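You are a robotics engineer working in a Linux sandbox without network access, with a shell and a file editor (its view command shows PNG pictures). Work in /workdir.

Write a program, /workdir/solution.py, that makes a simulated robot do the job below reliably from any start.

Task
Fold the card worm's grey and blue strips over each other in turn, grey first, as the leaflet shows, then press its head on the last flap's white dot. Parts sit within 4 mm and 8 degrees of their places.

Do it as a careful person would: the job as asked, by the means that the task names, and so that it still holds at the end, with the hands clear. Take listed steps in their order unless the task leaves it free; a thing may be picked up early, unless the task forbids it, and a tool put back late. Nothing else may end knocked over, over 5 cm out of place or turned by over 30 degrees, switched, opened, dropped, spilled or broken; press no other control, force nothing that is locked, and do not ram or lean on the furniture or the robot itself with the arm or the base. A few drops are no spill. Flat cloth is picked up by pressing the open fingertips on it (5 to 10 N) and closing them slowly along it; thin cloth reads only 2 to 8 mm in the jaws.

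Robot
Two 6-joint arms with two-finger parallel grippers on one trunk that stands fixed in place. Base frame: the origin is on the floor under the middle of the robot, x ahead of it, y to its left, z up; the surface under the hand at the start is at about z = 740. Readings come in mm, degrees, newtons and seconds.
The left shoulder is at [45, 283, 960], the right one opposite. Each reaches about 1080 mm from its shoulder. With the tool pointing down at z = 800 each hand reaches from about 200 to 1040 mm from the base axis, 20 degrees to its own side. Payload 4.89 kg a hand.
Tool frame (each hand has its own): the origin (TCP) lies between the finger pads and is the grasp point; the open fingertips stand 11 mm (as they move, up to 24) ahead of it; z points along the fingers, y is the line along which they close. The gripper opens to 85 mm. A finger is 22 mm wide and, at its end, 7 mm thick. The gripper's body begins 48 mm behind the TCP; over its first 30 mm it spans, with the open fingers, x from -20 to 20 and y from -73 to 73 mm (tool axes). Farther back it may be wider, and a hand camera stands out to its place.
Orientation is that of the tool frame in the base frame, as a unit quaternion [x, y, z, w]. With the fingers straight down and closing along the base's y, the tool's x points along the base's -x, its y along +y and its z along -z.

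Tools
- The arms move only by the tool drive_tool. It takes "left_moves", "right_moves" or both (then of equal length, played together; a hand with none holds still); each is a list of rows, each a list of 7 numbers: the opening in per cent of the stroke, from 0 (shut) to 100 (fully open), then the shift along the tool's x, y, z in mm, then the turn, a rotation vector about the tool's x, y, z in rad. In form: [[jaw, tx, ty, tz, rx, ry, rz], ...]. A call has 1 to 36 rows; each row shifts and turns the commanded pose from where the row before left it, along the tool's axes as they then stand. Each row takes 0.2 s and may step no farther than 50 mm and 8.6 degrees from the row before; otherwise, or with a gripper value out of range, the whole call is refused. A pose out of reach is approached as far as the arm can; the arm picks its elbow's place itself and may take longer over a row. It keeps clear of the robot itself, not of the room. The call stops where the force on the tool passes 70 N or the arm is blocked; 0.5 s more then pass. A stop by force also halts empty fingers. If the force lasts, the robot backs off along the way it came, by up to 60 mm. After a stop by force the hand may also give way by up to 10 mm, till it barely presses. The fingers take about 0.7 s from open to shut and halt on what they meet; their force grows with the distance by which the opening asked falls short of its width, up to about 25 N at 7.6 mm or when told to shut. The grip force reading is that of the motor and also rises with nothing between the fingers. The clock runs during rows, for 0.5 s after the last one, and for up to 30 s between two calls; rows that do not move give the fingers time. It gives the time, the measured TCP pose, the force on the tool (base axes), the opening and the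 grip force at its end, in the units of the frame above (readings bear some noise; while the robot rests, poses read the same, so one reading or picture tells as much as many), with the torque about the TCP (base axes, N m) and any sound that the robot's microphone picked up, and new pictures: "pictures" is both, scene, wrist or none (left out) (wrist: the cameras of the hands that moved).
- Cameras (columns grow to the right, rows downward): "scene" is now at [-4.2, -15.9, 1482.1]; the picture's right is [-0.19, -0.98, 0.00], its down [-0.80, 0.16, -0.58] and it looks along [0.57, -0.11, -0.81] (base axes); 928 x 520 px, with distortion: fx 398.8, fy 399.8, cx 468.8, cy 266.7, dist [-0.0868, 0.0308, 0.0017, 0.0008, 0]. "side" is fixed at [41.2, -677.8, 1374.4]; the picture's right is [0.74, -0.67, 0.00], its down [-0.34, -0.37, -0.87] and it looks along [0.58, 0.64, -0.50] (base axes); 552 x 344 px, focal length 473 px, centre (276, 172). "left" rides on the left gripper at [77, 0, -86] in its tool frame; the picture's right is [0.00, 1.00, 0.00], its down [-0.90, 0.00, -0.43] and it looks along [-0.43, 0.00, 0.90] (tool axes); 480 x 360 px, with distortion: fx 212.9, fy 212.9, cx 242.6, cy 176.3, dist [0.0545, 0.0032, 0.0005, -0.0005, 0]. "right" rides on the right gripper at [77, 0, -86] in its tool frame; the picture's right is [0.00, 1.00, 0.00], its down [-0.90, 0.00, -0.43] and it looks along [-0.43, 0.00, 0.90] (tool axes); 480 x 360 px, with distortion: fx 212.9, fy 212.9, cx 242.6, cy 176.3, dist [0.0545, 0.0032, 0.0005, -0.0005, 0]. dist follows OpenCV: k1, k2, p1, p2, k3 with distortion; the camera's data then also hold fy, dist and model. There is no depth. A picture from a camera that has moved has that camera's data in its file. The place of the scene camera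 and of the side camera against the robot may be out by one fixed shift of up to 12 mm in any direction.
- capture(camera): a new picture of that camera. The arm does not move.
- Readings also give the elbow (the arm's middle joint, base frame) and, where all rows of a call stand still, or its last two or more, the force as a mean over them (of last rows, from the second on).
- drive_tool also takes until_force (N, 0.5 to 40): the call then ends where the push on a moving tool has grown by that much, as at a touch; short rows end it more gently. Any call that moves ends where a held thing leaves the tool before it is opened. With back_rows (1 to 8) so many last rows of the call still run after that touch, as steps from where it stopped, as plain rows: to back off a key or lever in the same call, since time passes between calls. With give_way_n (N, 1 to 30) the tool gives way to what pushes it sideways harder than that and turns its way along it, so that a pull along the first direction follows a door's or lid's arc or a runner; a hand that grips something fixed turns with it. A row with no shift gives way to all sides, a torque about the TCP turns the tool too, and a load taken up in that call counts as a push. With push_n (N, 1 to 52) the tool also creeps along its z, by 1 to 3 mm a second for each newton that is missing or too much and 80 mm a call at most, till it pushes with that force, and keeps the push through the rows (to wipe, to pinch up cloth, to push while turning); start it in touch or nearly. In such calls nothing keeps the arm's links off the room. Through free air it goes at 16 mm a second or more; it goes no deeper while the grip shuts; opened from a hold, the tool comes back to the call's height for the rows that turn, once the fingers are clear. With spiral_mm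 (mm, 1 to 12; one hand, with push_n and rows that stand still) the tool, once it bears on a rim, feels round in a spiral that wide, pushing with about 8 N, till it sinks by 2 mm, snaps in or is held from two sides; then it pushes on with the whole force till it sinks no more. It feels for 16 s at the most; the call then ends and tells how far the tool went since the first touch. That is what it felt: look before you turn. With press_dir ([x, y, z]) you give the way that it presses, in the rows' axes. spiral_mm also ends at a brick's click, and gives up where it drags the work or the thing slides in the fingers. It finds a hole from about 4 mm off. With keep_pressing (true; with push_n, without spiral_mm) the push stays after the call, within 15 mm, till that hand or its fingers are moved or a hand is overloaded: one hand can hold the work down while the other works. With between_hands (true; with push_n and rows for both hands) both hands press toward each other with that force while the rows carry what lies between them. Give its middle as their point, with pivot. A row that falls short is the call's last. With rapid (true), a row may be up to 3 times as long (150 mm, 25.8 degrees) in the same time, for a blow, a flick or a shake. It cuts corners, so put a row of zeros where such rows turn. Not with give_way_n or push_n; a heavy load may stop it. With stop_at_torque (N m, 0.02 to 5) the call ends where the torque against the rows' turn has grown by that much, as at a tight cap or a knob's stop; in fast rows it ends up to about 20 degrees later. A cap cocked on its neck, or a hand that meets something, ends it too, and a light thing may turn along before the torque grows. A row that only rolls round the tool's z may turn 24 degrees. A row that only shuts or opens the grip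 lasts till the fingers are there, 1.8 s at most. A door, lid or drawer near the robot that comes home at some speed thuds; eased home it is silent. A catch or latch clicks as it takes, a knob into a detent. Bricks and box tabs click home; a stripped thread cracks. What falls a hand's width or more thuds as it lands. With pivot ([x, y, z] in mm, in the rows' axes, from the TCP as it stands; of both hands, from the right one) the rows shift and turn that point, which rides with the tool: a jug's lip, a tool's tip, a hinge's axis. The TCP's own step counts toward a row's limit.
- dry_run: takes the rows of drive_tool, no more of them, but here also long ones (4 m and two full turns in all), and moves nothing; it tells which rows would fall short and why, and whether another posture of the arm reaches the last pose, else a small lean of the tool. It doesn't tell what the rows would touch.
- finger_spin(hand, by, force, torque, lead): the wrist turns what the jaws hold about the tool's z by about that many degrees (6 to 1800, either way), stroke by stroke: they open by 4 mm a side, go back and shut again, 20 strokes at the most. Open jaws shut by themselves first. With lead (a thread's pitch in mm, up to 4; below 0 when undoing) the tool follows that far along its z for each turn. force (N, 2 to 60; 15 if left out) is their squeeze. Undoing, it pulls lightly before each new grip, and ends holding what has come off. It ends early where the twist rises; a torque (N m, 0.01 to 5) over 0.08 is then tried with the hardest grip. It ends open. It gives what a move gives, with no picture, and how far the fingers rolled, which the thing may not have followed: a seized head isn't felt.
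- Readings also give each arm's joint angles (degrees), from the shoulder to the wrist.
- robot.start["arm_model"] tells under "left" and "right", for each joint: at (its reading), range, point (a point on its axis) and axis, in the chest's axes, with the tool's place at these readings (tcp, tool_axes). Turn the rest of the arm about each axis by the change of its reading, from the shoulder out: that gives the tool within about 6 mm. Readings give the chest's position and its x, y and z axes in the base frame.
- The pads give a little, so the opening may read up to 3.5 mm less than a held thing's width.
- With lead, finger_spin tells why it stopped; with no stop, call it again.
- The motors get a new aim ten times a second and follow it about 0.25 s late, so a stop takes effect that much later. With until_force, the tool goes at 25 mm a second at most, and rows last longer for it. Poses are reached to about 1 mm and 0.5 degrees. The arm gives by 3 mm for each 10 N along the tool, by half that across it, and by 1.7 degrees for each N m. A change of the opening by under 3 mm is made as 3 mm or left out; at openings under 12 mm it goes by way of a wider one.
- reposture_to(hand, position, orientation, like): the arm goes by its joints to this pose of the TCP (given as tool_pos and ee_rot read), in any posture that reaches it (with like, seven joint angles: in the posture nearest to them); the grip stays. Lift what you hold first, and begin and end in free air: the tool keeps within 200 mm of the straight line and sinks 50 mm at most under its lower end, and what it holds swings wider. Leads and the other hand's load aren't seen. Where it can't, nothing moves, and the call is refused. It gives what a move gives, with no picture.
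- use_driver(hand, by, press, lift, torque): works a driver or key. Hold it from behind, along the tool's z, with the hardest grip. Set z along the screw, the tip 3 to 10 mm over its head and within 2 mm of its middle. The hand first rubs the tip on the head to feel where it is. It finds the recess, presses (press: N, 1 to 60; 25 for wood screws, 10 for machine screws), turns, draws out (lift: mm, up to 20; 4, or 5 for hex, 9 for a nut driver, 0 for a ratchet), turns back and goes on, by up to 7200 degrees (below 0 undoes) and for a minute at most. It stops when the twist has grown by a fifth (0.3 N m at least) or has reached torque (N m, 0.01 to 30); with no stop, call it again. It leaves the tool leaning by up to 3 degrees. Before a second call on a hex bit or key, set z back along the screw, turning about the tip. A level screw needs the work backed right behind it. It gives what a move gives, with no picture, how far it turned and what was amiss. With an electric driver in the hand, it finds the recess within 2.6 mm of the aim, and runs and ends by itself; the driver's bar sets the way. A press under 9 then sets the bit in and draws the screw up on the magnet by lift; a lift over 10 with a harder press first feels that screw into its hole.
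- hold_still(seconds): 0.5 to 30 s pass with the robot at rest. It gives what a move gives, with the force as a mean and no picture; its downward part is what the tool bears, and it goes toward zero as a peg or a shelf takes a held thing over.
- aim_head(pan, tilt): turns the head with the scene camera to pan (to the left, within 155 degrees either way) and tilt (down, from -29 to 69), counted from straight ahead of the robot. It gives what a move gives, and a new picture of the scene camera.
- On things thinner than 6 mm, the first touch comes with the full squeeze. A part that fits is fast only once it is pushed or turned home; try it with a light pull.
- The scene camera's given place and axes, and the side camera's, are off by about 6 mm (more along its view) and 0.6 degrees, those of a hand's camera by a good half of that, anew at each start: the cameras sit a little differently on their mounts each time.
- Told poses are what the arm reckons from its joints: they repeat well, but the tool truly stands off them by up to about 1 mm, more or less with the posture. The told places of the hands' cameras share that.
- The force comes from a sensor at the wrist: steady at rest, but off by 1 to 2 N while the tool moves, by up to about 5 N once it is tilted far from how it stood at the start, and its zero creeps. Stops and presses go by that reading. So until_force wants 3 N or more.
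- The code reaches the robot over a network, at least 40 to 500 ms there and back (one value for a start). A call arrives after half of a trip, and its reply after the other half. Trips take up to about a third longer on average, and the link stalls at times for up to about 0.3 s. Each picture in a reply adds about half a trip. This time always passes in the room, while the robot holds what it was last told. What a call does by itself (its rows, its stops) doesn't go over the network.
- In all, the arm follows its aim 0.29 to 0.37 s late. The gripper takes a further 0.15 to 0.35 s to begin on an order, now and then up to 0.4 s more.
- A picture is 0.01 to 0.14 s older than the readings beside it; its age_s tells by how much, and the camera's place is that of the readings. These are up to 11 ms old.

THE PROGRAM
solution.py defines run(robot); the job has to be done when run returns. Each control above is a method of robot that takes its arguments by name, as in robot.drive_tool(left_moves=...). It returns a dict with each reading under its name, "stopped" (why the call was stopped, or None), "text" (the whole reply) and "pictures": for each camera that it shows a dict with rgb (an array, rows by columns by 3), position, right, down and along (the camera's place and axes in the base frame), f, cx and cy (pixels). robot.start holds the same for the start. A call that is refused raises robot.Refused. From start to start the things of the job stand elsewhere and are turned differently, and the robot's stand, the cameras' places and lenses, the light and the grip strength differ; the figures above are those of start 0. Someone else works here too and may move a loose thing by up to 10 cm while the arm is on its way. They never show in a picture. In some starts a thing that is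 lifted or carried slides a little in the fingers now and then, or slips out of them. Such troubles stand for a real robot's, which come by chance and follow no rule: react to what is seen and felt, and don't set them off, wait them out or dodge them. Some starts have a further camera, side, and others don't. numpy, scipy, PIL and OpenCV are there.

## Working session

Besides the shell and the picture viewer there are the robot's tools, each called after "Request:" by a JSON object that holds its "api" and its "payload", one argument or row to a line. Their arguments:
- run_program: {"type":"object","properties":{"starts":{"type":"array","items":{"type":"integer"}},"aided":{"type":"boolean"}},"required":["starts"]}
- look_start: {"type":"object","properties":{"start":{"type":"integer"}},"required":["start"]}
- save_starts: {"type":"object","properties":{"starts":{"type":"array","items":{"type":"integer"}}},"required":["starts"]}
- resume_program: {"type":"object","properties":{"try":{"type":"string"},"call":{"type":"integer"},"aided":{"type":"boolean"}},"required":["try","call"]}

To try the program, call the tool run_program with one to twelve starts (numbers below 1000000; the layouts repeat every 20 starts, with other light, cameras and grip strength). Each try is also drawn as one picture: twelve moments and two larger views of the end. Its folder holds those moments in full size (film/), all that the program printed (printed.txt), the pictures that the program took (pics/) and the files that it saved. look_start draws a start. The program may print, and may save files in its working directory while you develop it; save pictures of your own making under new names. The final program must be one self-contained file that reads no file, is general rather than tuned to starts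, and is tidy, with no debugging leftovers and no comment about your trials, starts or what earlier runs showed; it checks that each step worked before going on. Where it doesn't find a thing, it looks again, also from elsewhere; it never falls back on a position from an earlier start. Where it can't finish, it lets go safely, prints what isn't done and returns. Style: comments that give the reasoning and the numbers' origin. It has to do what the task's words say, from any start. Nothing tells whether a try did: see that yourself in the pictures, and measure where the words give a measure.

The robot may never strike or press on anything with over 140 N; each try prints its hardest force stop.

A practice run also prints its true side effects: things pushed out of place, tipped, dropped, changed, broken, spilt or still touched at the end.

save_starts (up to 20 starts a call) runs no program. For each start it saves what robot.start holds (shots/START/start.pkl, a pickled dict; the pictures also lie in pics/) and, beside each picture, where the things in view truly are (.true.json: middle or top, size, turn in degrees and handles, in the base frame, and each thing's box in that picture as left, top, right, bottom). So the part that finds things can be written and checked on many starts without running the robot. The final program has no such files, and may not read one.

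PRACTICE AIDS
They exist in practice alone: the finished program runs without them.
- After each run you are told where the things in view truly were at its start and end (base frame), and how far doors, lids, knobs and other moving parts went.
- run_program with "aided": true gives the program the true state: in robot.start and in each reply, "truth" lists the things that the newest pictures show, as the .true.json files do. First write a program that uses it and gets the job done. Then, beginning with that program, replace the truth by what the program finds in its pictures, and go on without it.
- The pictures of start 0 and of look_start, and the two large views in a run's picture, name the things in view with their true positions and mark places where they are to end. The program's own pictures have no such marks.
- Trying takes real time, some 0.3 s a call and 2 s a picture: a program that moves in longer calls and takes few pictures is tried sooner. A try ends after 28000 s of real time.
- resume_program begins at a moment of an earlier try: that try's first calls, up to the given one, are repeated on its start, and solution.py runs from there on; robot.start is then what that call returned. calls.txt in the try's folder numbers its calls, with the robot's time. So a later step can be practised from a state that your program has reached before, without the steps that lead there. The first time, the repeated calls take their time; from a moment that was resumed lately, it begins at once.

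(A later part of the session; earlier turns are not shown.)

```bash
cd /workdir && wc -l worm.py dbg.py && sed -n 1,420p worm.py
```

```text
  974 worm.py
   54 dbg.py
 1028 total
"""Fold the card worm's strips over each other and stick its head on."""
import math

import cv2
import numpy as np
from scipy.optimize import least_squares
from scipy.spatial import cKDTree
from scipy.spatial.transform import Rotation

UP = np.array([0.0, 0.0, 1.0])
BOARD_TOP = 749.0
PLATFORM_FRONT = 160.0
LEAF_THICK = 12.0
LEAF_ALONG = [-82.5, -70, -60, -50, -40, -30, -20, -10, 0, 10, 20, 30, 35, 40, 45, 48, 51, 53, 54.2]
LEAF_HALF = [0, 10.6, 18.8, 25.7, 31.8, 37, 41.1, 44, 45.5, 45.4, 43.3, 38.7, 35.1, 30.6, 24.5, 19.1, 13.1, 8.2, 0]
LEAF_RIM = (2.3, 11.5)
HINGE = 22.5
STRIP_END = (222.5, 183.0)
STRIP_NAME = ("grey", "blue")
FOLDS = 7
FOLDED = 150
STACK_TOP = 38.0
HEAD_TIPS = np.array([[-3.1, 11.1, 44.4], [-3.1, -11.1, 44.4]])
HEAD_EYES = np.array([[14.6, 7.1, 25.3], [14.6, -7.1, 25.3]])
HEAD_MIDDLE = 13.0
HEAD_GRIP = 26.0
LEAF_GRIP = (-42.0, 0.0, 19.0)
WORK_HEADING = 135.0
WORK_GAP = 175.0
WRIST_RANGE = (80.0, 350.0)
SHUT_TIP = 24.0
PARK = {"left": (380.0, 400.0, 1000.0), "right": (380.0, -400.0, 1000.0)}
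COLOURS = {"pink": (0, 0), "green": (-1.06, -0.57), "blue": (-1.28, 0.37),
           "grey": (-0.32, 0), "yellow": (-0.16, -1.1), "red": (1.0, 0)}
COLOUR_SPREAD = np.array([0.25, 0.6, 0.55, 0.3, 0.4, 0.6])
PINK, GREEN, BLUE, GREY, YELLOW, RED, OTHER, UNSEEN = range(8)
CAMERAS = ("scene", "left", "right")


class Trouble(Exception):
    """A step did not go as planned."""


def note(*words):
    pass


# ------------------------------------------------------------------ geometry

def unit(vector):
    return np.asarray(vector, float) / np.linalg.norm(vector)


def toward(degrees):
    return np.array([math.cos(math.radians(degrees)), math.sin(math.radians(degrees)), 0.0])


def heading_of(vector):
    return math.degrees(math.atan2(vector[1], vector[0]))


def wrap(degrees):
    return (degrees + 180) % 360 - 180


def turn(axis, degrees):
    return Rotation.from_rotvec(unit(axis) * math.radians(degrees)).as_matrix()


def apart(a, b):
    return math.hypot(a[0] - b[0], a[1] - b[1])


def gap(points, others):
    return cKDTree(np.reshape(others, (-1, 3))[:, :2]).query(np.asarray(points)[..., :2])[0]


class Place:
    def __init__(self, origin, heading):
        self.origin, self.heading = np.array(origin, float), heading
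        self.axes = np.array([toward(heading), toward(heading + 90), UP])

    def __call__(self, *local):
        return self.origin + np.asarray(local[0] if len(local) == 1 else local, float) @ self.axes

    def local(self, points):
        return (points - self.origin) @ self.axes.T

    def turned(self, degrees):
        return Place(self.origin, self.heading + degrees)

    def near(self, other, mm, degrees):
        return apart(self.origin, other.origin) < mm and abs(wrap(self.heading - other.heading)) < degrees


def leaf_outline():
    along = np.r_[LEAF_ALONG, LEAF_ALONG[-2::-1]]
    across = np.r_[np.negative(LEAF_HALF), LEAF_HALF[-2::-1]]
    run = np.r_[0, np.cumsum(np.hypot(np.diff(along), np.diff(across)))]
    steps = np.linspace(4, run[-1] - 4, 121)
    corners = np.c_[np.interp(steps, run, along), np.interp(steps, run, across), 0 * steps]
    normals = np.cross(np.diff(corners, axis=0), UP)
    return (corners[1:] + corners[:-1]) / 2, normals / np.linalg.norm(normals, axis=1)[:, None]


LEAF, LEAF_NORMALS = leaf_outline()


def hinge_height(fold):
    return 25.5 + 2 * fold


def strip_length(fold):
    return STRIP_END[fold % 2] - HINGE - 2 * HINGE * (fold // 2)


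def footprint(done):
    parts = [LEAF[::3]]
    for fold in (done, done + 1):
        reach = np.linspace(0, HINGE + strip_length(fold), 24)
        strip = [(along, across, 0) for along in reach for across in (-20, 0, 20)]
        parts.append(Place((0, 0, 0), 90 * fold)(strip))
    return np.vstack(parts)


def upright(heading):
    return np.column_stack([toward(heading), toward(heading - 90), -UP])


def wrist_heading(degrees):
    return (degrees - 35) % 360 + 35


def wrist_allows(degrees):
    return WRIST_RANGE[0] <= degrees <= WRIST_RANGE[1]


# -------------------------------------------------------------------- vision

class View:
    def __init__(self, camera, picture, mounts):
        self.index, self.mounts = CAMERAS.index(camera), mounts
        self.rgb = picture["rgb"].astype(np.float32)
        self.position = np.array(picture["position"], float)
        self.axes = np.array([picture["right"], picture["down"], picture["along"]], float)
        self.lens = np.array([[picture["f"], 0, picture["cx"]],
                              [0, picture.get("fy", picture["f"]), picture["cy"]], [0, 0, 1.0]])
        self.dist = np.array(picture.get("dist", np.zeros(5)), float)
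        smooth = cv2.GaussianBlur(self.rgb, (0, 0), 0.7)
        logs = np.log(smooth + 4)
        hue = logs[..., [0, 2]] - logs[..., [1]]
        board = (np.abs(hue - (0.42, -0.02)) < (0.16, 0.13)).all(axis=2) & (smooth[..., 0] > 80)
        seen = board.sum() > 500
        self.pink = np.median(hue[board], axis=0) if seen else np.array([0.42, -0.02])
        self.level = np.median(smooth[board][:, 1]) if seen else 125.0
        off = np.stack([np.linalg.norm(hue - self.pink - colour, axis=2) for colour in COLOURS.values()])
        self.colours = off.argmin(axis=0).astype(np.uint8)
        dark = (smooth[..., 1] < 0.3 * self.level) & np.isin(self.colours, (PINK, GREY))
        self.colours[dark | (off.min(axis=0) > COLOUR_SPREAD[self.colours])] = OTHER

    def camera(self, mounts=None):
        mount = (self.mounts if mounts is None else mounts)[self.index]
        return (self.position + mount[3:] @ self.axes,
                Rotation.from_rotvec(np.radians(mount[:3])).as_matrix().T @ self.axes)

    def project(self, points, mounts=None):
        eye, axes = self.camera(mounts)
        local = (points - eye) @ axes.T
        depth = np.maximum(local[..., 2], 1.0)
        x, y = local[..., 0] / depth, local[..., 1] / depth
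        k1, k2, p1, p2 = self.dist[:4]
        r2 = x * x + y * y
        grow = 1 + k1 * r2 + k2 * r2 * r2
        bent = np.stack([x * grow + 2 * p1 * x * y + p2 * (r2 + 2 * x * x),
                         y * grow + p1 * (r2 + 2 * y * y) + 2 * p2 * x * y], axis=-1)
        return np.clip(bent * np.diag(self.lens)[:2] + self.lens[:2, 2], -5000, 5000)

    def cast(self, pixels, height):
        eye, axes = self.camera()
        flat = cv2.undistortPoints(np.reshape(pixels, (-1, 1, 2)).astype(float), self.lens, self.dist)[:, 0]
        rays = np.c_[flat, np.ones(len(flat))] @ axes
        return eye + rays * ((height - eye[2]) / np.minimum(rays[:, 2:], -1e-3))

    def scale(self, point):
        eye, axes = self.camera()
        return self.lens[0, 0] / max((point - eye) @ axes[2], 1.0)

    def sample(self, pixels):
        column, row = np.moveaxis(np.rint(pixels).astype(int), -1, 0)
        rows, columns = self.colours.shape
        inside = (column >= 0) & (column < columns) & (row >= 0) & (row < rows)
        return np.where(inside, self.colours[row % rows, column % columns], UNSEEN)

    def colour_at(self, points):
        return self.sample(self.project(points))

    def blobs(self, colour):
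        count, labels = cv2.connectedComponents((self.colours == colour).astype(np.uint8))
        sizes = np.bincount(labels.ravel())
        return [np.argwhere(labels == label)[:, ::-1] for label in range(1, count) if sizes[label] >= 12]

    def leaf_edges(self, pixels, normals, reach):
        steps = np.arange(-reach - 4, reach + 4.1, 0.5)
        lines = (pixels[:, None] + steps[:, None] * normals[:, None]).astype(np.float32)
        rgb = cv2.remap(self.rgb, lines[..., 0], lines[..., 1], cv2.INTER_LINEAR)
        colours = self.sample(lines)
        green = unit(np.exp(np.insert(self.pink + COLOURS["green"], 1, 0)))
        foreign = np.linalg.norm(np.cross(rgb, green), axis=2)
        rise = foreign[:, 10:-6] + foreign[:, 9:-7] - foreign[:, 7:-9] - foreign[:, 6:-10]
        crossing = ((colours[:, :-16] == GREEN) & (colours[:, 2:-14] == GREEN)
                    & (colours[:, 14:-2] == PINK) & (colours[:, 16:] == PINK))
        best = np.where(crossing, rise, 0)[:, 1:-1].argmax(axis=1) + 1
        each = np.arange(len(pixels))
        before, peak, after = (rise[each, best + shift] for shift in (-1, 0, 1))
        found = crossing[each, best] & (peak > 10) & (peak >= before) & (peak >= after)
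        offset = steps[8 + best] + 0.25 * (before - after) / np.minimum(before - 2 * peak + after, -1e-3)
        return pixels + offset[:, None] * normals, found


def ground_grid(low, high, height, step):
    x, y = np.meshgrid(np.arange(low[0], high[0], step), np.arange(low[1], high[1], step), indexing="ij")
    return np.stack([x, y, np.full_like(x, height, dtype=float)], axis=-1)


class Board:
    def __init__(self, place, half):
        self.place, self.half = place, np.array(half)
        self.front = place(half[0], 0, 0)[0]

    def margin(self, points):
        return (self.half - np.abs(self.place.local(points)[..., :2])).min(axis=-1)

    def to_leaflet(self, points):
        return self.half[0] - self.place.local(points)[..., 0]

    def grid(self, height, step, border=0):
        return ground_grid(self.place.origin[:2] - self.half - border,
                           self.place.origin[:2] + self.half + border, height, step)

    def holds(self, points):
        return (self.margin(points) > -120) & (self.to_leaflet(points) > 0)


def find_board(view, height):
    grid = ground_grid((PLATFORM_FRONT, -550), (950, 550), height, 2.0)
    pink = cv2.morphologyEx((view.colour_at(grid) == PINK).astype(np.uint8), cv2.MORPH_OPEN, np.ones((9, 9)))
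    joined = cv2.morphologyEx(pink, cv2.MORPH_CLOSE, np.ones((31, 31)))
    count, labels, stats, _ = cv2.connectedComponentsWithStats(joined)
    if count < 2:
        return None
    points = grid[(labels == 1 + stats[1:, cv2.CC_STAT_AREA].argmax()) & (pink > 0)]
    middle, size, heading = cv2.minAreaRect(points[:, :2].astype(np.float32))
    quarters = round(heading / 90)
    size = size[::-1] if quarters % 2 else size
    if not (280 < size[0] < 380 and 400 < size[1] < 480):
        return None
    return Board(Place((*middle, height), heading - 90 * quarters), np.divide(size, 2))


def find_leaf(view, board, height):
    step, half = 3.0, 32
    grid = board.grid(height + 0.7 * LEAF_THICK, step, 100)
    colours = view.colour_at(grid)
    green = ((colours == GREEN) & board.holds(grid)).astype(np.float32)
    pink = (colours == PINK).astype(np.float32)
    best = (0, None, None)
    for heading in range(0, 360, 5):
        shapes = np.zeros((2, 2 * half + 1, 2 * half + 1), np.uint8)
        for shape, grow in zip(shapes, (0, 10)):
            outline = Place((0, 0, 0), heading)(LEAF + grow * LEAF_NORMALS)[:, 1::-1] / step + half
            cv2.fillPoly(shape, [np.rint(16 * outline).astype(np.int32)], 1, shift=4)
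        inside, ring = shapes[0].astype(np.float32), (shapes[1] - shapes[0]).astype(np.float32)
        score = cv2.filter2D(green, -1, inside - ring) - cv2.filter2D(pink, -1, inside)
        at = np.unravel_index(score.argmax(), score.shape)
        if score[at] > best[0]:
            best = (score[at], at, heading)
    if best[0] * step ** 2 < 1200:
        return None
    return Place((*grid[best[1]][:2], height), best[2])


class Rim:
    def __init__(self, view, worm):
        self.view, self.worm = view, worm
        for reach in (8, 4, 3):
            self.trace(reach)
            if len(self.points) < 20:
                return
            fit = least_squares(lambda x: self.misfit(self.shifted(x)), np.zeros(3), loss="soft_l1")
            self.worm = self.shifted(fit.x)

    def shifted(self, x):
        return Place(self.worm.origin + (x[0], x[1], 0), self.worm.heading + x[2])

    def trace(self, reach):
        view, worm = self.view, self.worm
        outward = LEAF_NORMALS @ worm.axes
        wall_hidden = np.sum(outward * (view.camera()[0] - worm(LEAF)), axis=1) < 0
        points = LEAF + np.outer(np.take(LEAF_RIM, wall_hidden), UP)
        pixels = view.project(worm(points))
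        normals = (view.project(worm(points) + np.cross(UP, outward)) - pixels) @ [[0, 1], [-1, 0]]
        normals /= np.linalg.norm(normals, axis=1)[:, None] + 1e-9
        edges, found = view.leaf_edges(pixels, normals, max(2, round(reach * view.scale(worm.origin))))
        self.points, self.edges, self.normals = points[found], edges[found], normals[found]

    def misfit(self, worm, mounts=None, shift=0):
        return np.sum((self.view.project(worm(self.points) + shift, mounts) - self.edges) * self.normals, axis=1)


class Eyes:
    def __init__(self, robot):
        self.robot, self.head = robot, None
        self.mounts = np.zeros((3, 6))
        self.weights = np.diag(1 / np.array([[0.6] * 3 + [5, 5, 9]] + 2 * [[0.35] * 3 + [2.5, 2.5, 4.5]]).ravel())

    def aim_head(self, pan, tilt):
        if (pan, tilt) != self.head:
            self.robot.aim_head(pan=pan, tilt=tilt)
            self.head = (pan, tilt)

    def look(self, *cameras):
        self.robot.hold_still(seconds=0.5)
        return [View(camera, self.robot.capture(camera=camera)["pictures"][camera], self.mounts)
                for camera in cameras]

    def find_worm(self, views, board, height, learn=True, need=1):
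        rims = []
        for view in views:
            rough = find_leaf(view, board, height)
            rim = rough and Rim(view, rough)
            if rim and len(rim.points) >= 20:
                rims.append(rim)
        if not rims:
            return None
        first = max(rims, key=lambda rim: (rim.view.index > 0, len(rim.points)))
        rims = [rim for rim in rims if rim.worm.near(first.worm, 45, 10)]
        if sum(rim.view.index > 0 for rim in rims) < need:
            return None

        def misfits(x):
            worm, change, own = first.shifted(x), x[3:21], x[21:].reshape(-1, 4)
            mounts = self.mounts + change.reshape(3, 6)
            edges = [(rim.misfit(worm, mounts, each[:3]) + each[3]) / 0.7 for rim, each in zip(rims, own)]
            return np.concatenate([self.weights @ change, (own / (0.6, 0.6, 0.6, 0.3)).ravel(), *edges])

        fit = least_squares(misfits, np.zeros(21 + 4 * len(rims)))
        known = 18 + 4 * len(rims)
        strain, scatter = np.sum(fit.fun[:known] ** 2), np.sqrt(np.mean(fit.fun[known:] ** 2)) * 0.7
        note("fit", [(CAMERAS[r.view.index][0], len(r.points)) for r in rims], round(strain, 1), round(scatter, 2))
        if strain > 60 or scatter > 1.0:
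            return None
        if learn:
            self.mounts += fit.x[3:21].reshape(3, 6)
            spread = np.linalg.inv(fit.jac.T @ fit.jac)[3:21, 3:21]
            self.weights = np.linalg.cholesky(np.linalg.inv(spread)).T
        return first.shifted(fit.x)


def strip_angle(views, worm, fold):
    flap = worm.turned(90 * fold)
    colour = (GREY, BLUE)[fold % 2]
    reach, across = (x.ravel() for x in np.meshgrid(np.linspace(12, min(strip_length(fold) - 5, 110), 16),
                                                    np.linspace(-16, 16, 7)))
    angles = np.arange(-20, 195, 2)
    scores = []
    for angle in np.radians(angles):
        points = flap(np.c_[HINGE + reach * math.cos(angle), across, hinge_height(fold) + reach * math.sin(angle)])
        seen = np.concatenate([view.colour_at(points) for view in views])
        scores.append(np.sum(seen == colour) / max(np.sum(seen != UNSEEN), len(points)))
    scores = np.array(scores)
    angle = np.median(angles[scores > scores.max() - 0.02])
    note("angle", angle, round(scores.max(), 2), "else", round(scores[np.abs(angles - angle) > 30].max(), 2))
    return angle if scores.max() > 0.55 else None


def find_dome(view, board, height):
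    best = None
    for blob in view.blobs(YELLOW):
        moments = cv2.moments(cv2.convexHull(blob.astype(np.int32)))
        if moments["m00"] < 12:
            continue
        middle = view.cast(np.array([moments["m10"], moments["m01"]]) / moments["m00"], height + HEAD_MIDDLE)[0]
        area = moments["m00"] / view.scale(middle) ** 2
        merit = area / 100 + min(board.margin(middle), 0)
        if board.holds(middle) and 600 < area < 2600 and (best is None or merit > best[0]):
            best = (merit, middle - HEAD_MIDDLE * UP)


def find_head(view, board, height):
    dome = find_dome(view, board, height)
    if dome is None:
        return None
    tips = [view.cast(blob.mean(axis=0), height + HEAD_TIPS[0, 2])[0]
            for blob in sorted(view.blobs(RED), key=len, reverse=True)]
    tips = [tip for tip in tips if apart(tip, dome) < 25][:2]
    if len(tips) < 2 or abs(apart(*tips) - 2 * HEAD_TIPS[0, 1]) > 3:
        return None
    choices = []
    for side in (90, -90):
        heading = heading_of(tips[0] - tips[1]) + side
        head = Place(Place(np.mean(tips, axis=0), heading)(-HEAD_TIPS.mean(axis=0)), heading)
        whites = head([eye + (0, across, 0) for eye in HEAD_EYES for across in (-3.5, 0, 3.5)])
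        choices.append((apart(head.origin, dome) + 4 * np.mean(view.colour_at(whites) == YELLOW), head))
    note("tips", [round(float(c[0]), 1) for c in choices], round(apart(*tips), 1))
    head = min(choices, key=lambda choice: choice[0])[1]
    return head if apart(head.origin, dome) < 6 else None


# ---------------------------------------------------------------------- arms

class Arm:
    def __init__(self, robot, readings, name):
        self.robot, self.readings, self.name = robot, readings, name
        self.jaw = 100.0
        self.aim = self.pose()

    def pose(self):
        return (np.array(self.readings[self.name + "_tool_pos"], float),
                Rotation.from_quat(self.readings[self.name + "_ee_rot"]).as_matrix())
```

```bash
cd /workdir && cat dbg.py mk.sh p1.py g1.py; ls; ls runs | tail -20
```

```text
# ---------------- debug wrapper
import pickle
_LOG = []
class _Spy:
    def __init__(s, robot):
        s._r = robot; s.start = robot.start; s.Refused = robot.Refused; s.truth = {}; s.t = 0; s.n = 0; s.take(robot.start)
    def take(s, r):
        s.t = r.get('t', s.t)
        for t in r.get('truth') or []:
            o = s.truth.get(t['name'])
            if o and t['name'] in ('concertina leaflet', 'concertina project board') and (apart(o['centre'], t['centre']) > 2.5): print('   !moved', t['name'], o['centre'], t['centre'])
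            s.truth[t['name']] = t
        return r
    def __getattr__(s, name):
        def call(**k):
            s.n += 1; r = s.take(getattr(s._r, name)(**k))
            if name == 'capture' and SAVE: _LOG.append((s.n, k['camera'], r['pictures'][k['camera']], dict(s.truth), _JOB[0].done if _JOB else None))
            for l in r['text'].split('\n'):
                if 'sound' in l or 'heard' in l or 'short' in l: print('   !', s.n, l[:170])
            return r
        return call
_SPY = []; _JOB = []
_FL = ['first grey', 'first blue', 'second grey', 'second blue', 'third grey', 'third blue', 'last grey']
def _true(kind):
    t = _SPY[0].truth.get('card worm' if kind == 'worm' else 'worm head')
    if not t: return None
    if kind == 'worm': return Place(np.array(t['centre']) + 14.7 * toward(t['yaw'] + 180), t['yaw'] + 180), t
    return Place(t['centre'], t['yaw'] - 90), t
def _flaps(): return ' '.join('%.0f' % abs(_SPY[0].truth.get('card worm %s flap' % n, {}).get('now', 999)) for n in _FL)
def note(*words):
    if words[0] in QUIET: return
    out = []
    for w in words:
        if isinstance(w, Place):
            T = _true('worm' if words[0] in ('worm', 'nudged') else 'head')
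            out.append('(%.0f %.0f %.0f)' % (*w.origin[:2], w.heading) + (' err %.1f %.1f %.1f' % (*(w.origin - T[0].origin)[:2], wrap(w.heading - T[0].heading)) if T else ''))
        else: out.append(str(w).replace(', ', ',').replace("'", ''))
    if words[0] == 'angle': out.append('| ' + _flaps())
    print('%d %.0fs' % (_SPY[0].n, _SPY[0].t), *out)
_init = Job.__init__
def _spy_init(self, robot): _init(self, robot); _JOB.append(self)
Job.__init__ = _spy_init
_run = run
def _verdict():
    spy = _SPY[0]; spy.capture(camera='scene'); W, H = _true('worm'), _true('head')
    if W and H: print('END', _flaps(), 'head', np.round(W[0].local(H[0].origin)[:2], 1), 'z', H[1]['foot_top_z'], 'yaw', wrap(H[0].heading - W[0].heading - 90), 'tilt', H[1]['tilt'], 't', spy.t)
def run(robot):
    _SPY.append(_Spy(robot))
    try: (MAIN or _run)(_SPY[0]); _verdict()
    finally:
        if SAVE: pickle.dump(_LOG, open('log.pkl', 'wb'))
SAVE = True; QUIET = (); MAIN = None
#!/bin/bash
cat worm.py dbg.py "$@" > solution.py
QUIET = ('tips', 'fit', 'head width', 'leaf width', 'held'); SAVE = False
def MAIN(robot):
    job = Job(robot)
    job.retry(job.calibrate, 4); job.retry(job.arrange, 12); job.park()
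    print('dome', np.round(job.dome[:2] - job.worm.origin[:2]), round(float(job.clear_of_folds(job.dome))))
_verdict = lambda: None
def MAIN(robot):
    job = Job(robot); arm = job.right; arm.jaw = 0
    def show(tag):
        robot.capture(camera='scene'); t = robot.truth; print(tag, t['card worm']['centre'], t['card worm']['tilt'], t['worm head']['centre'], _flaps())
    def force(n=2):
        r = robot.hold_still(seconds=n); arm.readings.update(r); return r['right_mean force']
    top = arm.aim[0].copy(); print('zero', force(0.5), arm.pose()[0])
    arm.go(top - 3 * UP, step=1)
    for F, T in TRIALS:
        while force(0.5)[2] < F - 1: arm.go(arm.aim[0] - 0.5 * UP)
        print('press', F, T, force(T), np.round(arm.aim[0] - top, 1), arm.pose()[0])
        arm.go(top + 12 * UP, step=2); show('   up')
        arm.go(top - 3 * UP, step=2)
TRIALS = [(3, .5), (4, .5), (5, .5), (6, .5), (7, .5), (8, .5), (10, .5), (12, .5), (14, .5), (16, .5)]
c1.py
cal21.pkl
crop.py
dbg.py
dev.py
e1.py
e2.py
e3.py
e3_ok.py
e4.py
e5.py
e6.py
g1.py
k1.py
k2.py
lib.py
m1.py
m2.py
m3.py
m4.py
m5.pkl
m5.py
m6.py
m7.py
mk.sh
p1.py
pics
rig.py
runs
sheet.py
shots
solution.py
start0
t1.py
t2.py
t3.py
v0.py
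worm.py
018_start9
019_start9
020_start9
021_start0
021_start1
021_start12
021_start5
021_start6
021_start8
022_start0
022_start5
023_start0
024_start10
024_start11
024_start13
024_start15
024_start2
024_start3
024_start4
024_start7
```

```bash
cd /workdir && sed -n 420,974p worm.py
```

```text
                Rotation.from_quat(self.readings[self.name + "_ee_rot"]).as_matrix())

    def place(self):
        position, axes = self.pose()
        return Place(position, wrist_heading(heading_of(axes[:, 0])))

    def is_upright(self):
        return self.aim[1][2, 2] < -0.95

    def width(self):
        return self.readings[self.name + "_grip_width"]

    def holds(self):
        return self.jaw == 0 and self.width() > 25

    def support(self):
        self.readings.update(self.robot.hold_still(seconds=0.5))
        return self.readings[self.name + "_mean force"][2]

    def route(self, *stops, step=40.0):
        path, (position, axes) = [], self.aim
        for stop in stops:
            goal, goal_axes = stop if isinstance(stop, tuple) else (stop, axes)
            swing = Rotation.from_matrix(axes.T @ goal_axes).as_rotvec()
            count = math.ceil(max(np.linalg.norm(goal - position) / step, np.linalg.norm(swing) / math.radians(8), 1))
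            path += [(position + (goal - position) * part, axes @ Rotation.from_rotvec(swing * part).as_matrix())
                     for part in np.arange(1, count + 1) / count]
            position, axes = goal, goal_axes
        return path

    def swing(self, goal, heading, step=40.0):
        start, first = self.aim[0], wrist_heading(heading_of(self.aim[1][:, 0]))
        return self.route(*[(start + (goal - start) * part, upright(first + (heading - first) * part))
                            for part in ((0.5, 1) if abs(heading - first) > 120 else (1,))], step=step)

    def rows(self, path):
        rows = []
        for position, axes in path:
            shift = self.aim[1].T @ (position - self.aim[0])
            swing = Rotation.from_matrix(self.aim[1].T @ axes).as_rotvec()
            rows.append([float(value) for value in (self.jaw, *shift, *swing)])
            self.aim = (position, axes)
        return rows

    def drive(self, path, **options):
        return drive({self: path}, **options)

    def go(self, *stops, step=40.0):
        self.drive(self.route(*stops, step=step))

    def creep(self, goal, force, step):
        return self.drive(self.route(goal, step=step), until_force=force)

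    def grip(self, jaw):
        self.jaw = jaw
        self.drive([self.aim])

    def press(self, force, path, keep=False):
        self.drive(path, push_n=force, press_dir=[float(x) for x in -UP @ self.aim[1]], keep_pressing=keep)

    def bear_down(self, force):
        zero = self.support()
        for _ in range(20):
            self.go(self.aim[0] - UP * min(0.25 * (force - felt) if _ else 0.5, 1.0))
            felt = self.support() - zero
            if felt > force - 0.7:
                return
        raise Trouble("nothing is under the hand")

    def ease(self, shift):
        path = self.route(self.aim[0] + shift, step=8)
        self.drive(path + path[-1:], exact=False)
        self.aim = self.pose()

    def tip_height(self):
        position, axes = self.pose()
        return position[2] + SHUT_TIP * axes[2, 2] - 7 * abs(axes[2, 1])


def drive(paths, exact=True, **options):
    arms = list(paths)
    robot, readings = arms[0].robot, arms[0].readings
    count = max(len(path) for path in paths.values())
    padded = {arm: path + path[-1:] * (count - len(path)) for arm, path in paths.items()}
    for start in range(0, count, 36):
        moves = {arm.name + "_moves": arm.rows(padded[arm][start:start + 36]) for arm in arms}
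        readings.update(robot.drive_tool(**moves, **options))
        if readings["stopped"]:
            for arm in arms:
                arm.aim = arm.pose()
            if "until_force" in options:
                return True
            raise Trouble(readings["stopped"])
    if exact and "push_n" not in options:
        for arm in arms:
            if np.linalg.norm(arm.pose()[0] - arm.aim[0]) > 8:
                arm.aim = arm.pose()
                raise Trouble("the %s hand fell short of its aim" % arm.name)
    return False


def slanted(arm, heading, slope=44.0):
    along = -(toward(heading) * math.cos(math.radians(slope)) + UP * math.sin(math.radians(slope)))
    camera = toward(heading + (CAMERA_SIDE if arm.name == "left" else -CAMERA_SIDE))
    return np.column_stack([camera, np.cross(along, camera), along])


CAMERA_SIDE = 90


def shut_tip(point, axes):
    return point - SHUT_TIP * axes[:, 2], axes


def lower_finger(point, axes):
    return point + 42.5 * np.sign(axes[2, 1]) * axes[:, 1] - 11 * axes[:, 2], axes


# ----------------------------------------------------------------------- job

class Job:
    def __init__(self, robot):
        self.robot = robot
        readings = dict(robot.start)
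        self.left, self.right = Arm(robot, readings, "left"), Arm(robot, readings, "right")
        self.eyes = Eyes(robot)
        self.height = BOARD_TOP
        self.board = self.worm = self.dome = None
        self.done = 0
        self.stuck = False

    def retry(self, step, times):
        for attempt in range(times):
            try:
                if step(attempt):
                    return
                reason = "it did not take"
            except (Trouble, self.robot.Refused) as trouble:
                reason = str(trouble)
                note("TROUBLE", reason[:150])
                self.withdraw()
        raise GiveUp(reason)

    def withdraw(self):
        for arm in self.hands_for(self.worm.turned(90 * self.done)) if self.worm else (self.left, self.right):
            position, axes = arm.aim = arm.pose()
            if position[2] > self.height + 130:
                continue
            try:
                if arm.is_upright():
                    if arm.holds():
                        arm.creep(position - UP * (position[2] - self.height - 15), 3, 1.5)
                    arm.grip(100)
                else:
                    arm.ease(-35 * axes[:, 2])
                arm.ease(UP * max(self.height + 135 - arm.aim[0][2], 0))
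            except Trouble:
                continue

    def park(self):
        paths = {}
        for arm in (self.left, self.right):
            arm.jaw = 100
            goal = np.array(PARK[arm.name])
            paths[arm] = arm.swing(goal, 180) if arm.is_upright() else arm.route((goal, upright(180)))
        drive(paths)

    def hover(self, point, heading, rise):
        arm = self.right
        arm.jaw = 100
        goal = point - 45 * toward(heading) + rise * UP
        if apart(goal, arm.aim[0]) > 150:
            arm.drive(arm.swing(np.array([*goal[:2], max(goal[2], self.height + 130)]), heading))
        arm.drive(arm.swing(goal, heading))

    def survey(self):
        self.park()
        self.worm = self.dome = None
        for aim in ((0, 60), (-20, 50), (20, 50), (0, 60)):
            self.eyes.aim_head(*aim)
            view, = self.eyes.look("scene")
            self.board = find_board(view, self.height) or self.board
            if self.board and self.search(view):
                return
        if not self.board:
            raise Trouble("the board is not in sight")
        for along, across in ((-40, -110), (-40, 110), (60, 110), (60, -110)):
            self.hover(self.board.place(along, across, 0), 180, 200)
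            if self.search(self.eyes.look("right")[0]):
                return
        raise Trouble("the worm or its head is not in sight")

    def search(self, view):
        self.worm = find_leaf(view, self.board, self.height) or self.worm
        self.track_head([view])
        return self.worm and self.dome is not None

    def track_head(self, views):
        for view in views:
            dome = find_dome(view, self.board, self.height)
            if dome is not None:
                self.dome = dome
                return

    def free_spots(self):
        spots = self.board.grid(self.height, 10).reshape(-1, 3)
        return spots[(self.board.margin(spots) > 30) & (self.board.to_leaflet(spots) > 60)
                     & (gap(spots, self.worm(footprint(self.done))) > 55)]

    def calibrate(self, attempt):
        self.survey()
        spots = self.free_spots()
        room = np.minimum(gap(spots, np.vstack([self.worm(footprint(0)), self.dome])), 2 * self.board.margin(spots))
        spot, arm = spots[room.argmax()], self.right
        arm.jaw = 0
        arm.go(spot + 130 * UP, spot + (SHUT_TIP + 25) * UP, step=25)
        if not arm.creep(spot - 10 * UP, 4, 2):
            raise Trouble("the board is not under the finger")
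        felt = arm.tip_height()
        note("board", round(felt, 1), round(room.max()))
        arm.ease(90 * UP)
        if abs(felt - BOARD_TOP) > 10:
            raise Trouble("something lies under the finger")
        self.measure_worm()
        return True

    def measure_worm(self):
        views = []
        for heading in (270, 90):
            self.hover(self.worm.origin, heading, 110)
            views += self.eyes.look("right", "scene")
        worm = self.eyes.find_worm(views, self.board, self.height, need=2)
        if worm is None:
            raise Trouble("the worm is not where it was seen")
        self.worm = worm
        note("worm", worm)
        return views[::2]

    def work_place(self):
        y = np.clip(0, self.board.place.origin[1] - 110, self.board.place.origin[1] + 110)
        return Place((self.board.front - WORK_GAP, y, self.height), WORK_HEADING)

    def worm_way(self):
        start, goal = self.worm, self.work_place()
        if start.near(goal, 15, 6):
            return []
        swing, shape = wrap(goal.heading - start.heading), footprint(self.done)
        count = math.ceil(max(abs(swing) / 4, apart(start.origin, goal.origin) / 10))
        way = []
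        for part in np.arange(1, count + 1) / count:
            place = Place(start.origin + (goal.origin - start.origin) * part, start.heading + swing * part)
            points = place(shape)
            shift = min(max(PLATFORM_FRONT + 15 - points[:, 0].min(), 0), self.board.to_leaflet(points).min() - 15)
            way.append(Place(place.origin + (shift, 0, 0), place.heading))
        return way

    def clear_of_way(self, spots):
        return gap(spots, [place(footprint(self.done)) for place in [self.worm] + self.worm_way()]) - 40

    def clear_of_folds(self, spots):
        work = (self.worm_way() or [self.worm])[-1]
        strips = [work(footprint(done)) for done in range(self.done, FOLDS + 1)]
        return np.minimum(gap(spots, strips) - 45, gap(spots, work.origin) - 170)

    def arrange(self, attempt):
        self.survey()
        if self.worm_way():
            if self.clear_of_way(self.dome) > 0:
                self.move_worm()
                return False
        elif self.clear_of_folds(self.dome) > 0:
            self.measure_worm()
            return True
        spots = self.free_spots()
        merit = (3 * np.minimum(self.clear_of_way(spots), 20) + np.minimum(self.clear_of_folds(spots), 20)
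                 - 0.02 * gap(spots, self.dome) - 0.05 * np.abs(spots[:, 0] - self.work_place().origin[0]))
        self.move_head(spots[merit.argmax()])
        return False

    def move_worm(self):
        arm = self.right
        swing = wrap(WORK_HEADING - self.worm.heading)
        headings = [end - swing for end in (WORK_HEADING, WORK_HEADING + 180)]
        heading = min(headings, key=lambda h: max(WRIST_RANGE[0] - h, h - WRIST_RANGE[1], -15))
        self.hover(self.worm(LEAF_GRIP), heading, 70)
        views = self.eyes.look("right", "scene")
        worm = self.eyes.find_worm(views, self.board, self.height)
        if not (worm and worm.near(self.worm, 20, 10)):
            raise Trouble("the worm is not where it was seen")
        heading += wrap(worm.heading - self.worm.heading)
        self.worm = worm
        note("worm", worm)
        self.track_head(views[::-1])
        if self.clear_of_way(self.dome) < -10:
            raise Trouble("the head stands in the worm's way")
        arm.go((worm(LEAF_GRIP) + 45 * UP, upright(heading)))
        if arm.creep(worm(LEAF_GRIP), 5, 4):
            raise Trouble("the fingers met something beside the leaf")
        arm.grip(0)
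        note("leaf width", arm.width())
        if not 64 < arm.width() < 80:
            raise Trouble("the leaf is not in the jaws")
        stops = [(place(LEAF_GRIP) + 4 * UP, upright(heading + place.heading - worm.heading))
                 for place in [worm] + self.worm_way()]
        arm.go(*stops, step=12)
        arm.creep(arm.aim[0] - 4 * UP, 3, 1)
        arm.grip(100)
        arm.ease(90 * UP)

    def measure_head(self, headings):
        views = []
        for heading in headings:
            self.hover(self.dome, heading, 100)
            views += self.eyes.look("right")
        return self.head_in(views, self.height)

    def head_in(self, views, height):
        heads = [find_head(view, self.board, height) for view in views]
        if not all(head and head.near(heads[0], 5, 10) for head in heads):
            raise Trouble("the head does not stand where it was seen")
        head = Place(np.mean([head.origin for head in heads], axis=0),
                     heads[0].heading + np.mean([wrap(head.heading - heads[0].heading) for head in heads]))
        note("head", head)
        return head

    def take_head(self, head, swing):
        arm = self.right
        shape = self.worm(footprint(self.done))

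        def merit(heading):
            fingers = Place(head.origin, heading)([(x, y, 0) for x in (-11, 11) for y in (-45, 45)])
            body = Place(head.origin, heading)([(100, 0, 0), (0, 60, 0), (0, -60, 0)])
            return (min(gap(fingers, shape).min(), 15) + min(self.board.to_leaflet(body).min() + 25, 0)
                    - 0.02 * abs(heading + swing / 2 - 215))

        heading = max((h for h in range(80, 351, 5) if wrist_allows(h + swing)), key=merit)
        arm.jaw = 75
        arm.drive(arm.swing(head(0, 0, 78), heading))
        if arm.creep(head(0, 0, HEAD_GRIP), 5, 4):
            raise Trouble("the fingers met something beside the head")
        arm.grip(0)
        note("head width", arm.width())
        held = 36 < arm.width() < 44 and find_head(self.eyes.look("right")[0], self.board, head.origin[2])
        if not held or not held.near(head, 5, 15):
            raise Trouble("the head is not in the middle of the jaws")
        note("held", held)
        return held

    def put_head_down(self, spot):
        arm = self.right
        arm.go(spot + (HEAD_GRIP + 12) * UP, step=20)
        arm.creep(spot + HEAD_GRIP * UP, 3, 1.5)
        arm.grip(75)
        arm.ease(70 * UP)

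    def move_head(self, spot):
        arm = self.right
        head = self.take_head(self.measure_head([215]), 0)
        line = np.linspace(head.origin, spot, 40)
        lift = UP * (12 if gap(line, self.worm(footprint(self.done))).min() > 42 else 40 + 5 * self.done)
        arm.go(arm.aim[0] + lift, spot + HEAD_GRIP * UP + lift, step=20)
        self.put_head_down(spot)

    def hands_for(self, flap):
        return (self.left, self.right) if flap.axes[1, 1] > 0 else (self.right, self.left)

    def stand_by(self, flap):
        paths = {}
        for arm, side in zip(self.hands_for(flap), (1, -1)):
            arm.jaw = 0
            stops = [shut_tip(flap(0, 60 * side, 110), slanted(arm, flap.heading + 90 * side, 60))]
            paths[arm] = arm.route(*stops)
        drive(paths)

    def inspect(self):
        self.stand_by(self.worm.turned(90 * self.done))
        views = self.eyes.look(*CAMERAS)
        worm = self.eyes.find_worm(views, self.board, self.height)
        if worm is None:
            return None
        self.worm = worm
        note("worm", worm)
        self.track_head(views)
        return strip_angle(views, worm, self.done)

    def fold(self, attempt):
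        angle = self.inspect() if attempt else 0
        if angle is not None and angle >= FOLDED:
            return True
        if (angle is None or not self.worm.near(self.work_place(), 25, 9)
                or self.clear_of_folds(self.dome) < -15):
            self.retry(self.arrange, 10)
            return False
        self.turn_flap(angle, 28 + 5 * min(attempt, 3))
        return (self.inspect() or 0) >= FOLDED

    def hold(self, arm, point, axes):
        arm.go(shut_tip(point + 14 * UP, axes), step=15)
        touched = arm.creep(arm.aim[0] - 20 * UP, 4, 2)
        note("hold", round(arm.tip_height() - point[2], 1))
        if not touched or abs(arm.tip_height() - point[2]) > 6:
            raise Trouble("the worm is not under the holding finger")
        arm.press(14, [arm.aim] * 8, keep=True)

    def turn_flap(self, angle, force):
        fold = self.done
        flap, top = self.worm.turned(90 * fold), hinge_height(fold)
        folder, holder = self.hands_for(flap)
        axes, holder_axes = slanted(folder, flap.heading + 90), slanted(holder, flap.heading - 90)
        self.stand_by(flap)

        def arc(degrees, across=12):
            radius = np.interp(degrees, (0, 90, 150), (40, 34, 24))
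            return shut_tip(flap(HINGE + radius * math.cos(math.radians(degrees)), across,
                                 top + radius * math.sin(math.radians(degrees))), axes)

        def hold_leaf():
            across = (32, 34, 32, 40)[fold % 4]
            holder.go(shut_tip(flap(-5, -across, top + 12), holder_axes), step=15)
            self.hold(holder, flap(0, -across, LEAF_THICK), holder_axes)

        start = max(angle - 32, 10)
        if angle < 75:
            holder.go(shut_tip(flap(-10, -20, top + 45), holder_axes), step=25)
            self.hold(holder, flap(-10, -10, top), holder_axes)
        else:
            hold_leaf()
        pinned = self.eyes.find_worm(self.eyes.look(folder.name), self.board, self.height, learn=False)
        note("worm", pinned)
        if not (pinned and pinned.near(self.worm, 5, 7)):
            raise Trouble("the worm has moved")
        if angle < 22:
            self.raise_strip(folder, flap)
        if start > 10:
            above, _ = arc(start, 45)
            folder.go((above + 40 * UP, axes), above, arc(start), step=15)
        else:
            along, up = (80, 19) if fold % 4 == 2 else (70, top - 17)
            folder.go(*[shut_tip(flap(point), axes) for point in
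                        ((along, 42, up + 40), (along, 42, up), (along, 12, up))], step=15)
        if angle < 75:
            folder.go(*[arc(degrees) for degrees in np.arange(98, start - 1, -8)[::-1]], step=8)
            holder.ease(8 * UP)
            hold_leaf()
            start = 98
        folder.go(*[arc(degrees) for degrees in np.arange(146, start, -8)[::-1]], step=8)
        self.press_crease(folder, flap, axes, force)
        folder.go(shut_tip(flap(30, 45, top + 35), axes))
        holder.ease(15 * UP - 8 * flap.axes[1])

    def raise_strip(self, folder, flap):
        fold, top = self.done, hinge_height(self.done)
        axes = slanted(folder, flap.heading + 90)
        low_axes = slanted(folder, flap.heading + 110, 33) if fold == 2 else axes
        along, up = 88 if fold == 2 else 68, (8, 8, 9.3, 10, 10, 10, 19)[fold]

        def finger(x, y, z, axes=axes):
            return lower_finger(flap(x, y, z), axes)

        folder.go(shut_tip(flap(along, 45, up + 90), low_axes))
        folder.grip(100)
        folder.go(finger(along, 30, up + 30, low_axes), finger(along, 30, up, low_axes), step=25)
        folder.go(finger(along, 10, up, low_axes), step=10)
        folder.go(finger(along, 10, up + 20, low_axes), finger(60, 10, top + 18), finger(50, 10, top + 26), step=6)
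        self.robot.hold_still(seconds=5)
        folder.go(finger(75, 10, top + 5), finger(75, 38, top + 5), finger(55, 38, top + 45), step=15)
        folder.grip(0)

    def press_crease(self, folder, flap, axes, force):
        top = hinge_height(self.done)

        def rocked(point, degrees):
            tilt = turn(flap.axes[1], degrees)
            return shut_tip(point + tilt @ (5 * UP - 4.9 * flap.axes[1]), tilt @ axes)

        folder.go(rocked(flap(HINGE + 0.5, 14, top + 8), 3), step=8)
        if not folder.creep(folder.aim[0] - 14 * UP, 4, 2):
            raise Trouble("the crease is not under the finger")
        point = folder.aim[0] - rocked(0, 3)[0]
        note("crease", round(folder.tip_height() - flap.origin[2] - top, 1))
        folder.press(force, [rocked(point, degrees) for degrees in np.r_[[3] * 7, np.arange(3, -1.1, -0.5), -1]])
        folder.ease(25 * UP)

    def head_place(self):
        return Place(self.worm(0, 0, STACK_TOP), self.worm.heading + 90)

    def set_head(self, attempt):
        arm = self.right
        self.survey()
        views = self.measure_worm()
        on_stack = apart(self.dome, self.worm.origin) < 40
        if on_stack:
            head = self.head_in(views, self.height + STACK_TOP)
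            note("seat", np.round(self.worm.local(head.origin)[:2], 1), round(wrap(head.heading - self.worm.heading - 90), 1))
            if self.stuck and head.near(self.head_place(), 2.8, 5.5):
                return True
        else:
            head = self.measure_head((90, 270))
        self.stuck = False
        held = self.take_head(head, wrap(self.head_place().heading - head.heading))
        hand = arm.place()
        seat = np.array([hand.local(head.origin)[0], 0, hand.local(head.origin)[2]])
        looks, facing = hand.local(held.origin), held.heading - hand.heading

        def over_dot(rise):
            goal = self.head_place()
            heading = hand.heading + wrap(goal.heading - held.heading)
            return Place(goal(0, 0, rise), heading)(-seat), heading

        if on_stack:
            arm.bear_down(16)
        arm.ease((8 if on_stack else 68) * UP)
        arm.drive(arm.swing(*over_dot(25), step=20))
        views = self.eyes.look("right", "scene")
        hand_now = arm.place()
        now = find_head(views[0], self.board, hand_now(looks)[2])
        note("slide", now and np.round(hand_now.local(now.origin) - looks, 1), now and round(wrap(now.heading - hand_now.heading - facing), 1), arm.width())
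        worm = self.eyes.find_worm(views, self.board, self.height, learn=False)
        note("worm", worm)
        arm.drive(arm.swing(*over_dot(4), step=8))
        self.stuck = any(self.glue(force) for force in (5, 6.5, 4, 8))
        arm.bear_down(2.5)
        arm.grip(75)
        arm.ease(70 * UP)
        return False

    def glue(self, force):
        arm, nudge = self.right, 8 * self.worm.axes[0]
        arm.bear_down(force)
        note("pressed", round(arm.pose()[0][2] - self.height - STACK_TOP - HEAD_GRIP, 1))
        self.robot.hold_still(seconds=3)
        arm.ease(4 * UP)
        arm.go(arm.aim[0] + nudge, step=3)
        worm = self.eyes.find_worm(self.eyes.look("right"), self.board, self.height, learn=False)
        note("nudged", worm, worm and np.round(self.worm.local(worm.origin), 1))
        arm.go(arm.aim[0] - nudge, step=3)
        return bool(worm) and apart(worm.origin, self.worm.origin + nudge) < 4


class GiveUp(Exception):
    pass


def run(robot):
    job = Job(robot)
    try:
        job.retry(job.calibrate, 4)
        job.retry(job.arrange, 12)
        while job.done < FOLDS:
            job.retry(job.fold, 6)
            job.done += 1
        job.retry(job.set_head, 7)
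    except GiveUp as reason:
        print("Not finished:", reason)
    job.park()
```

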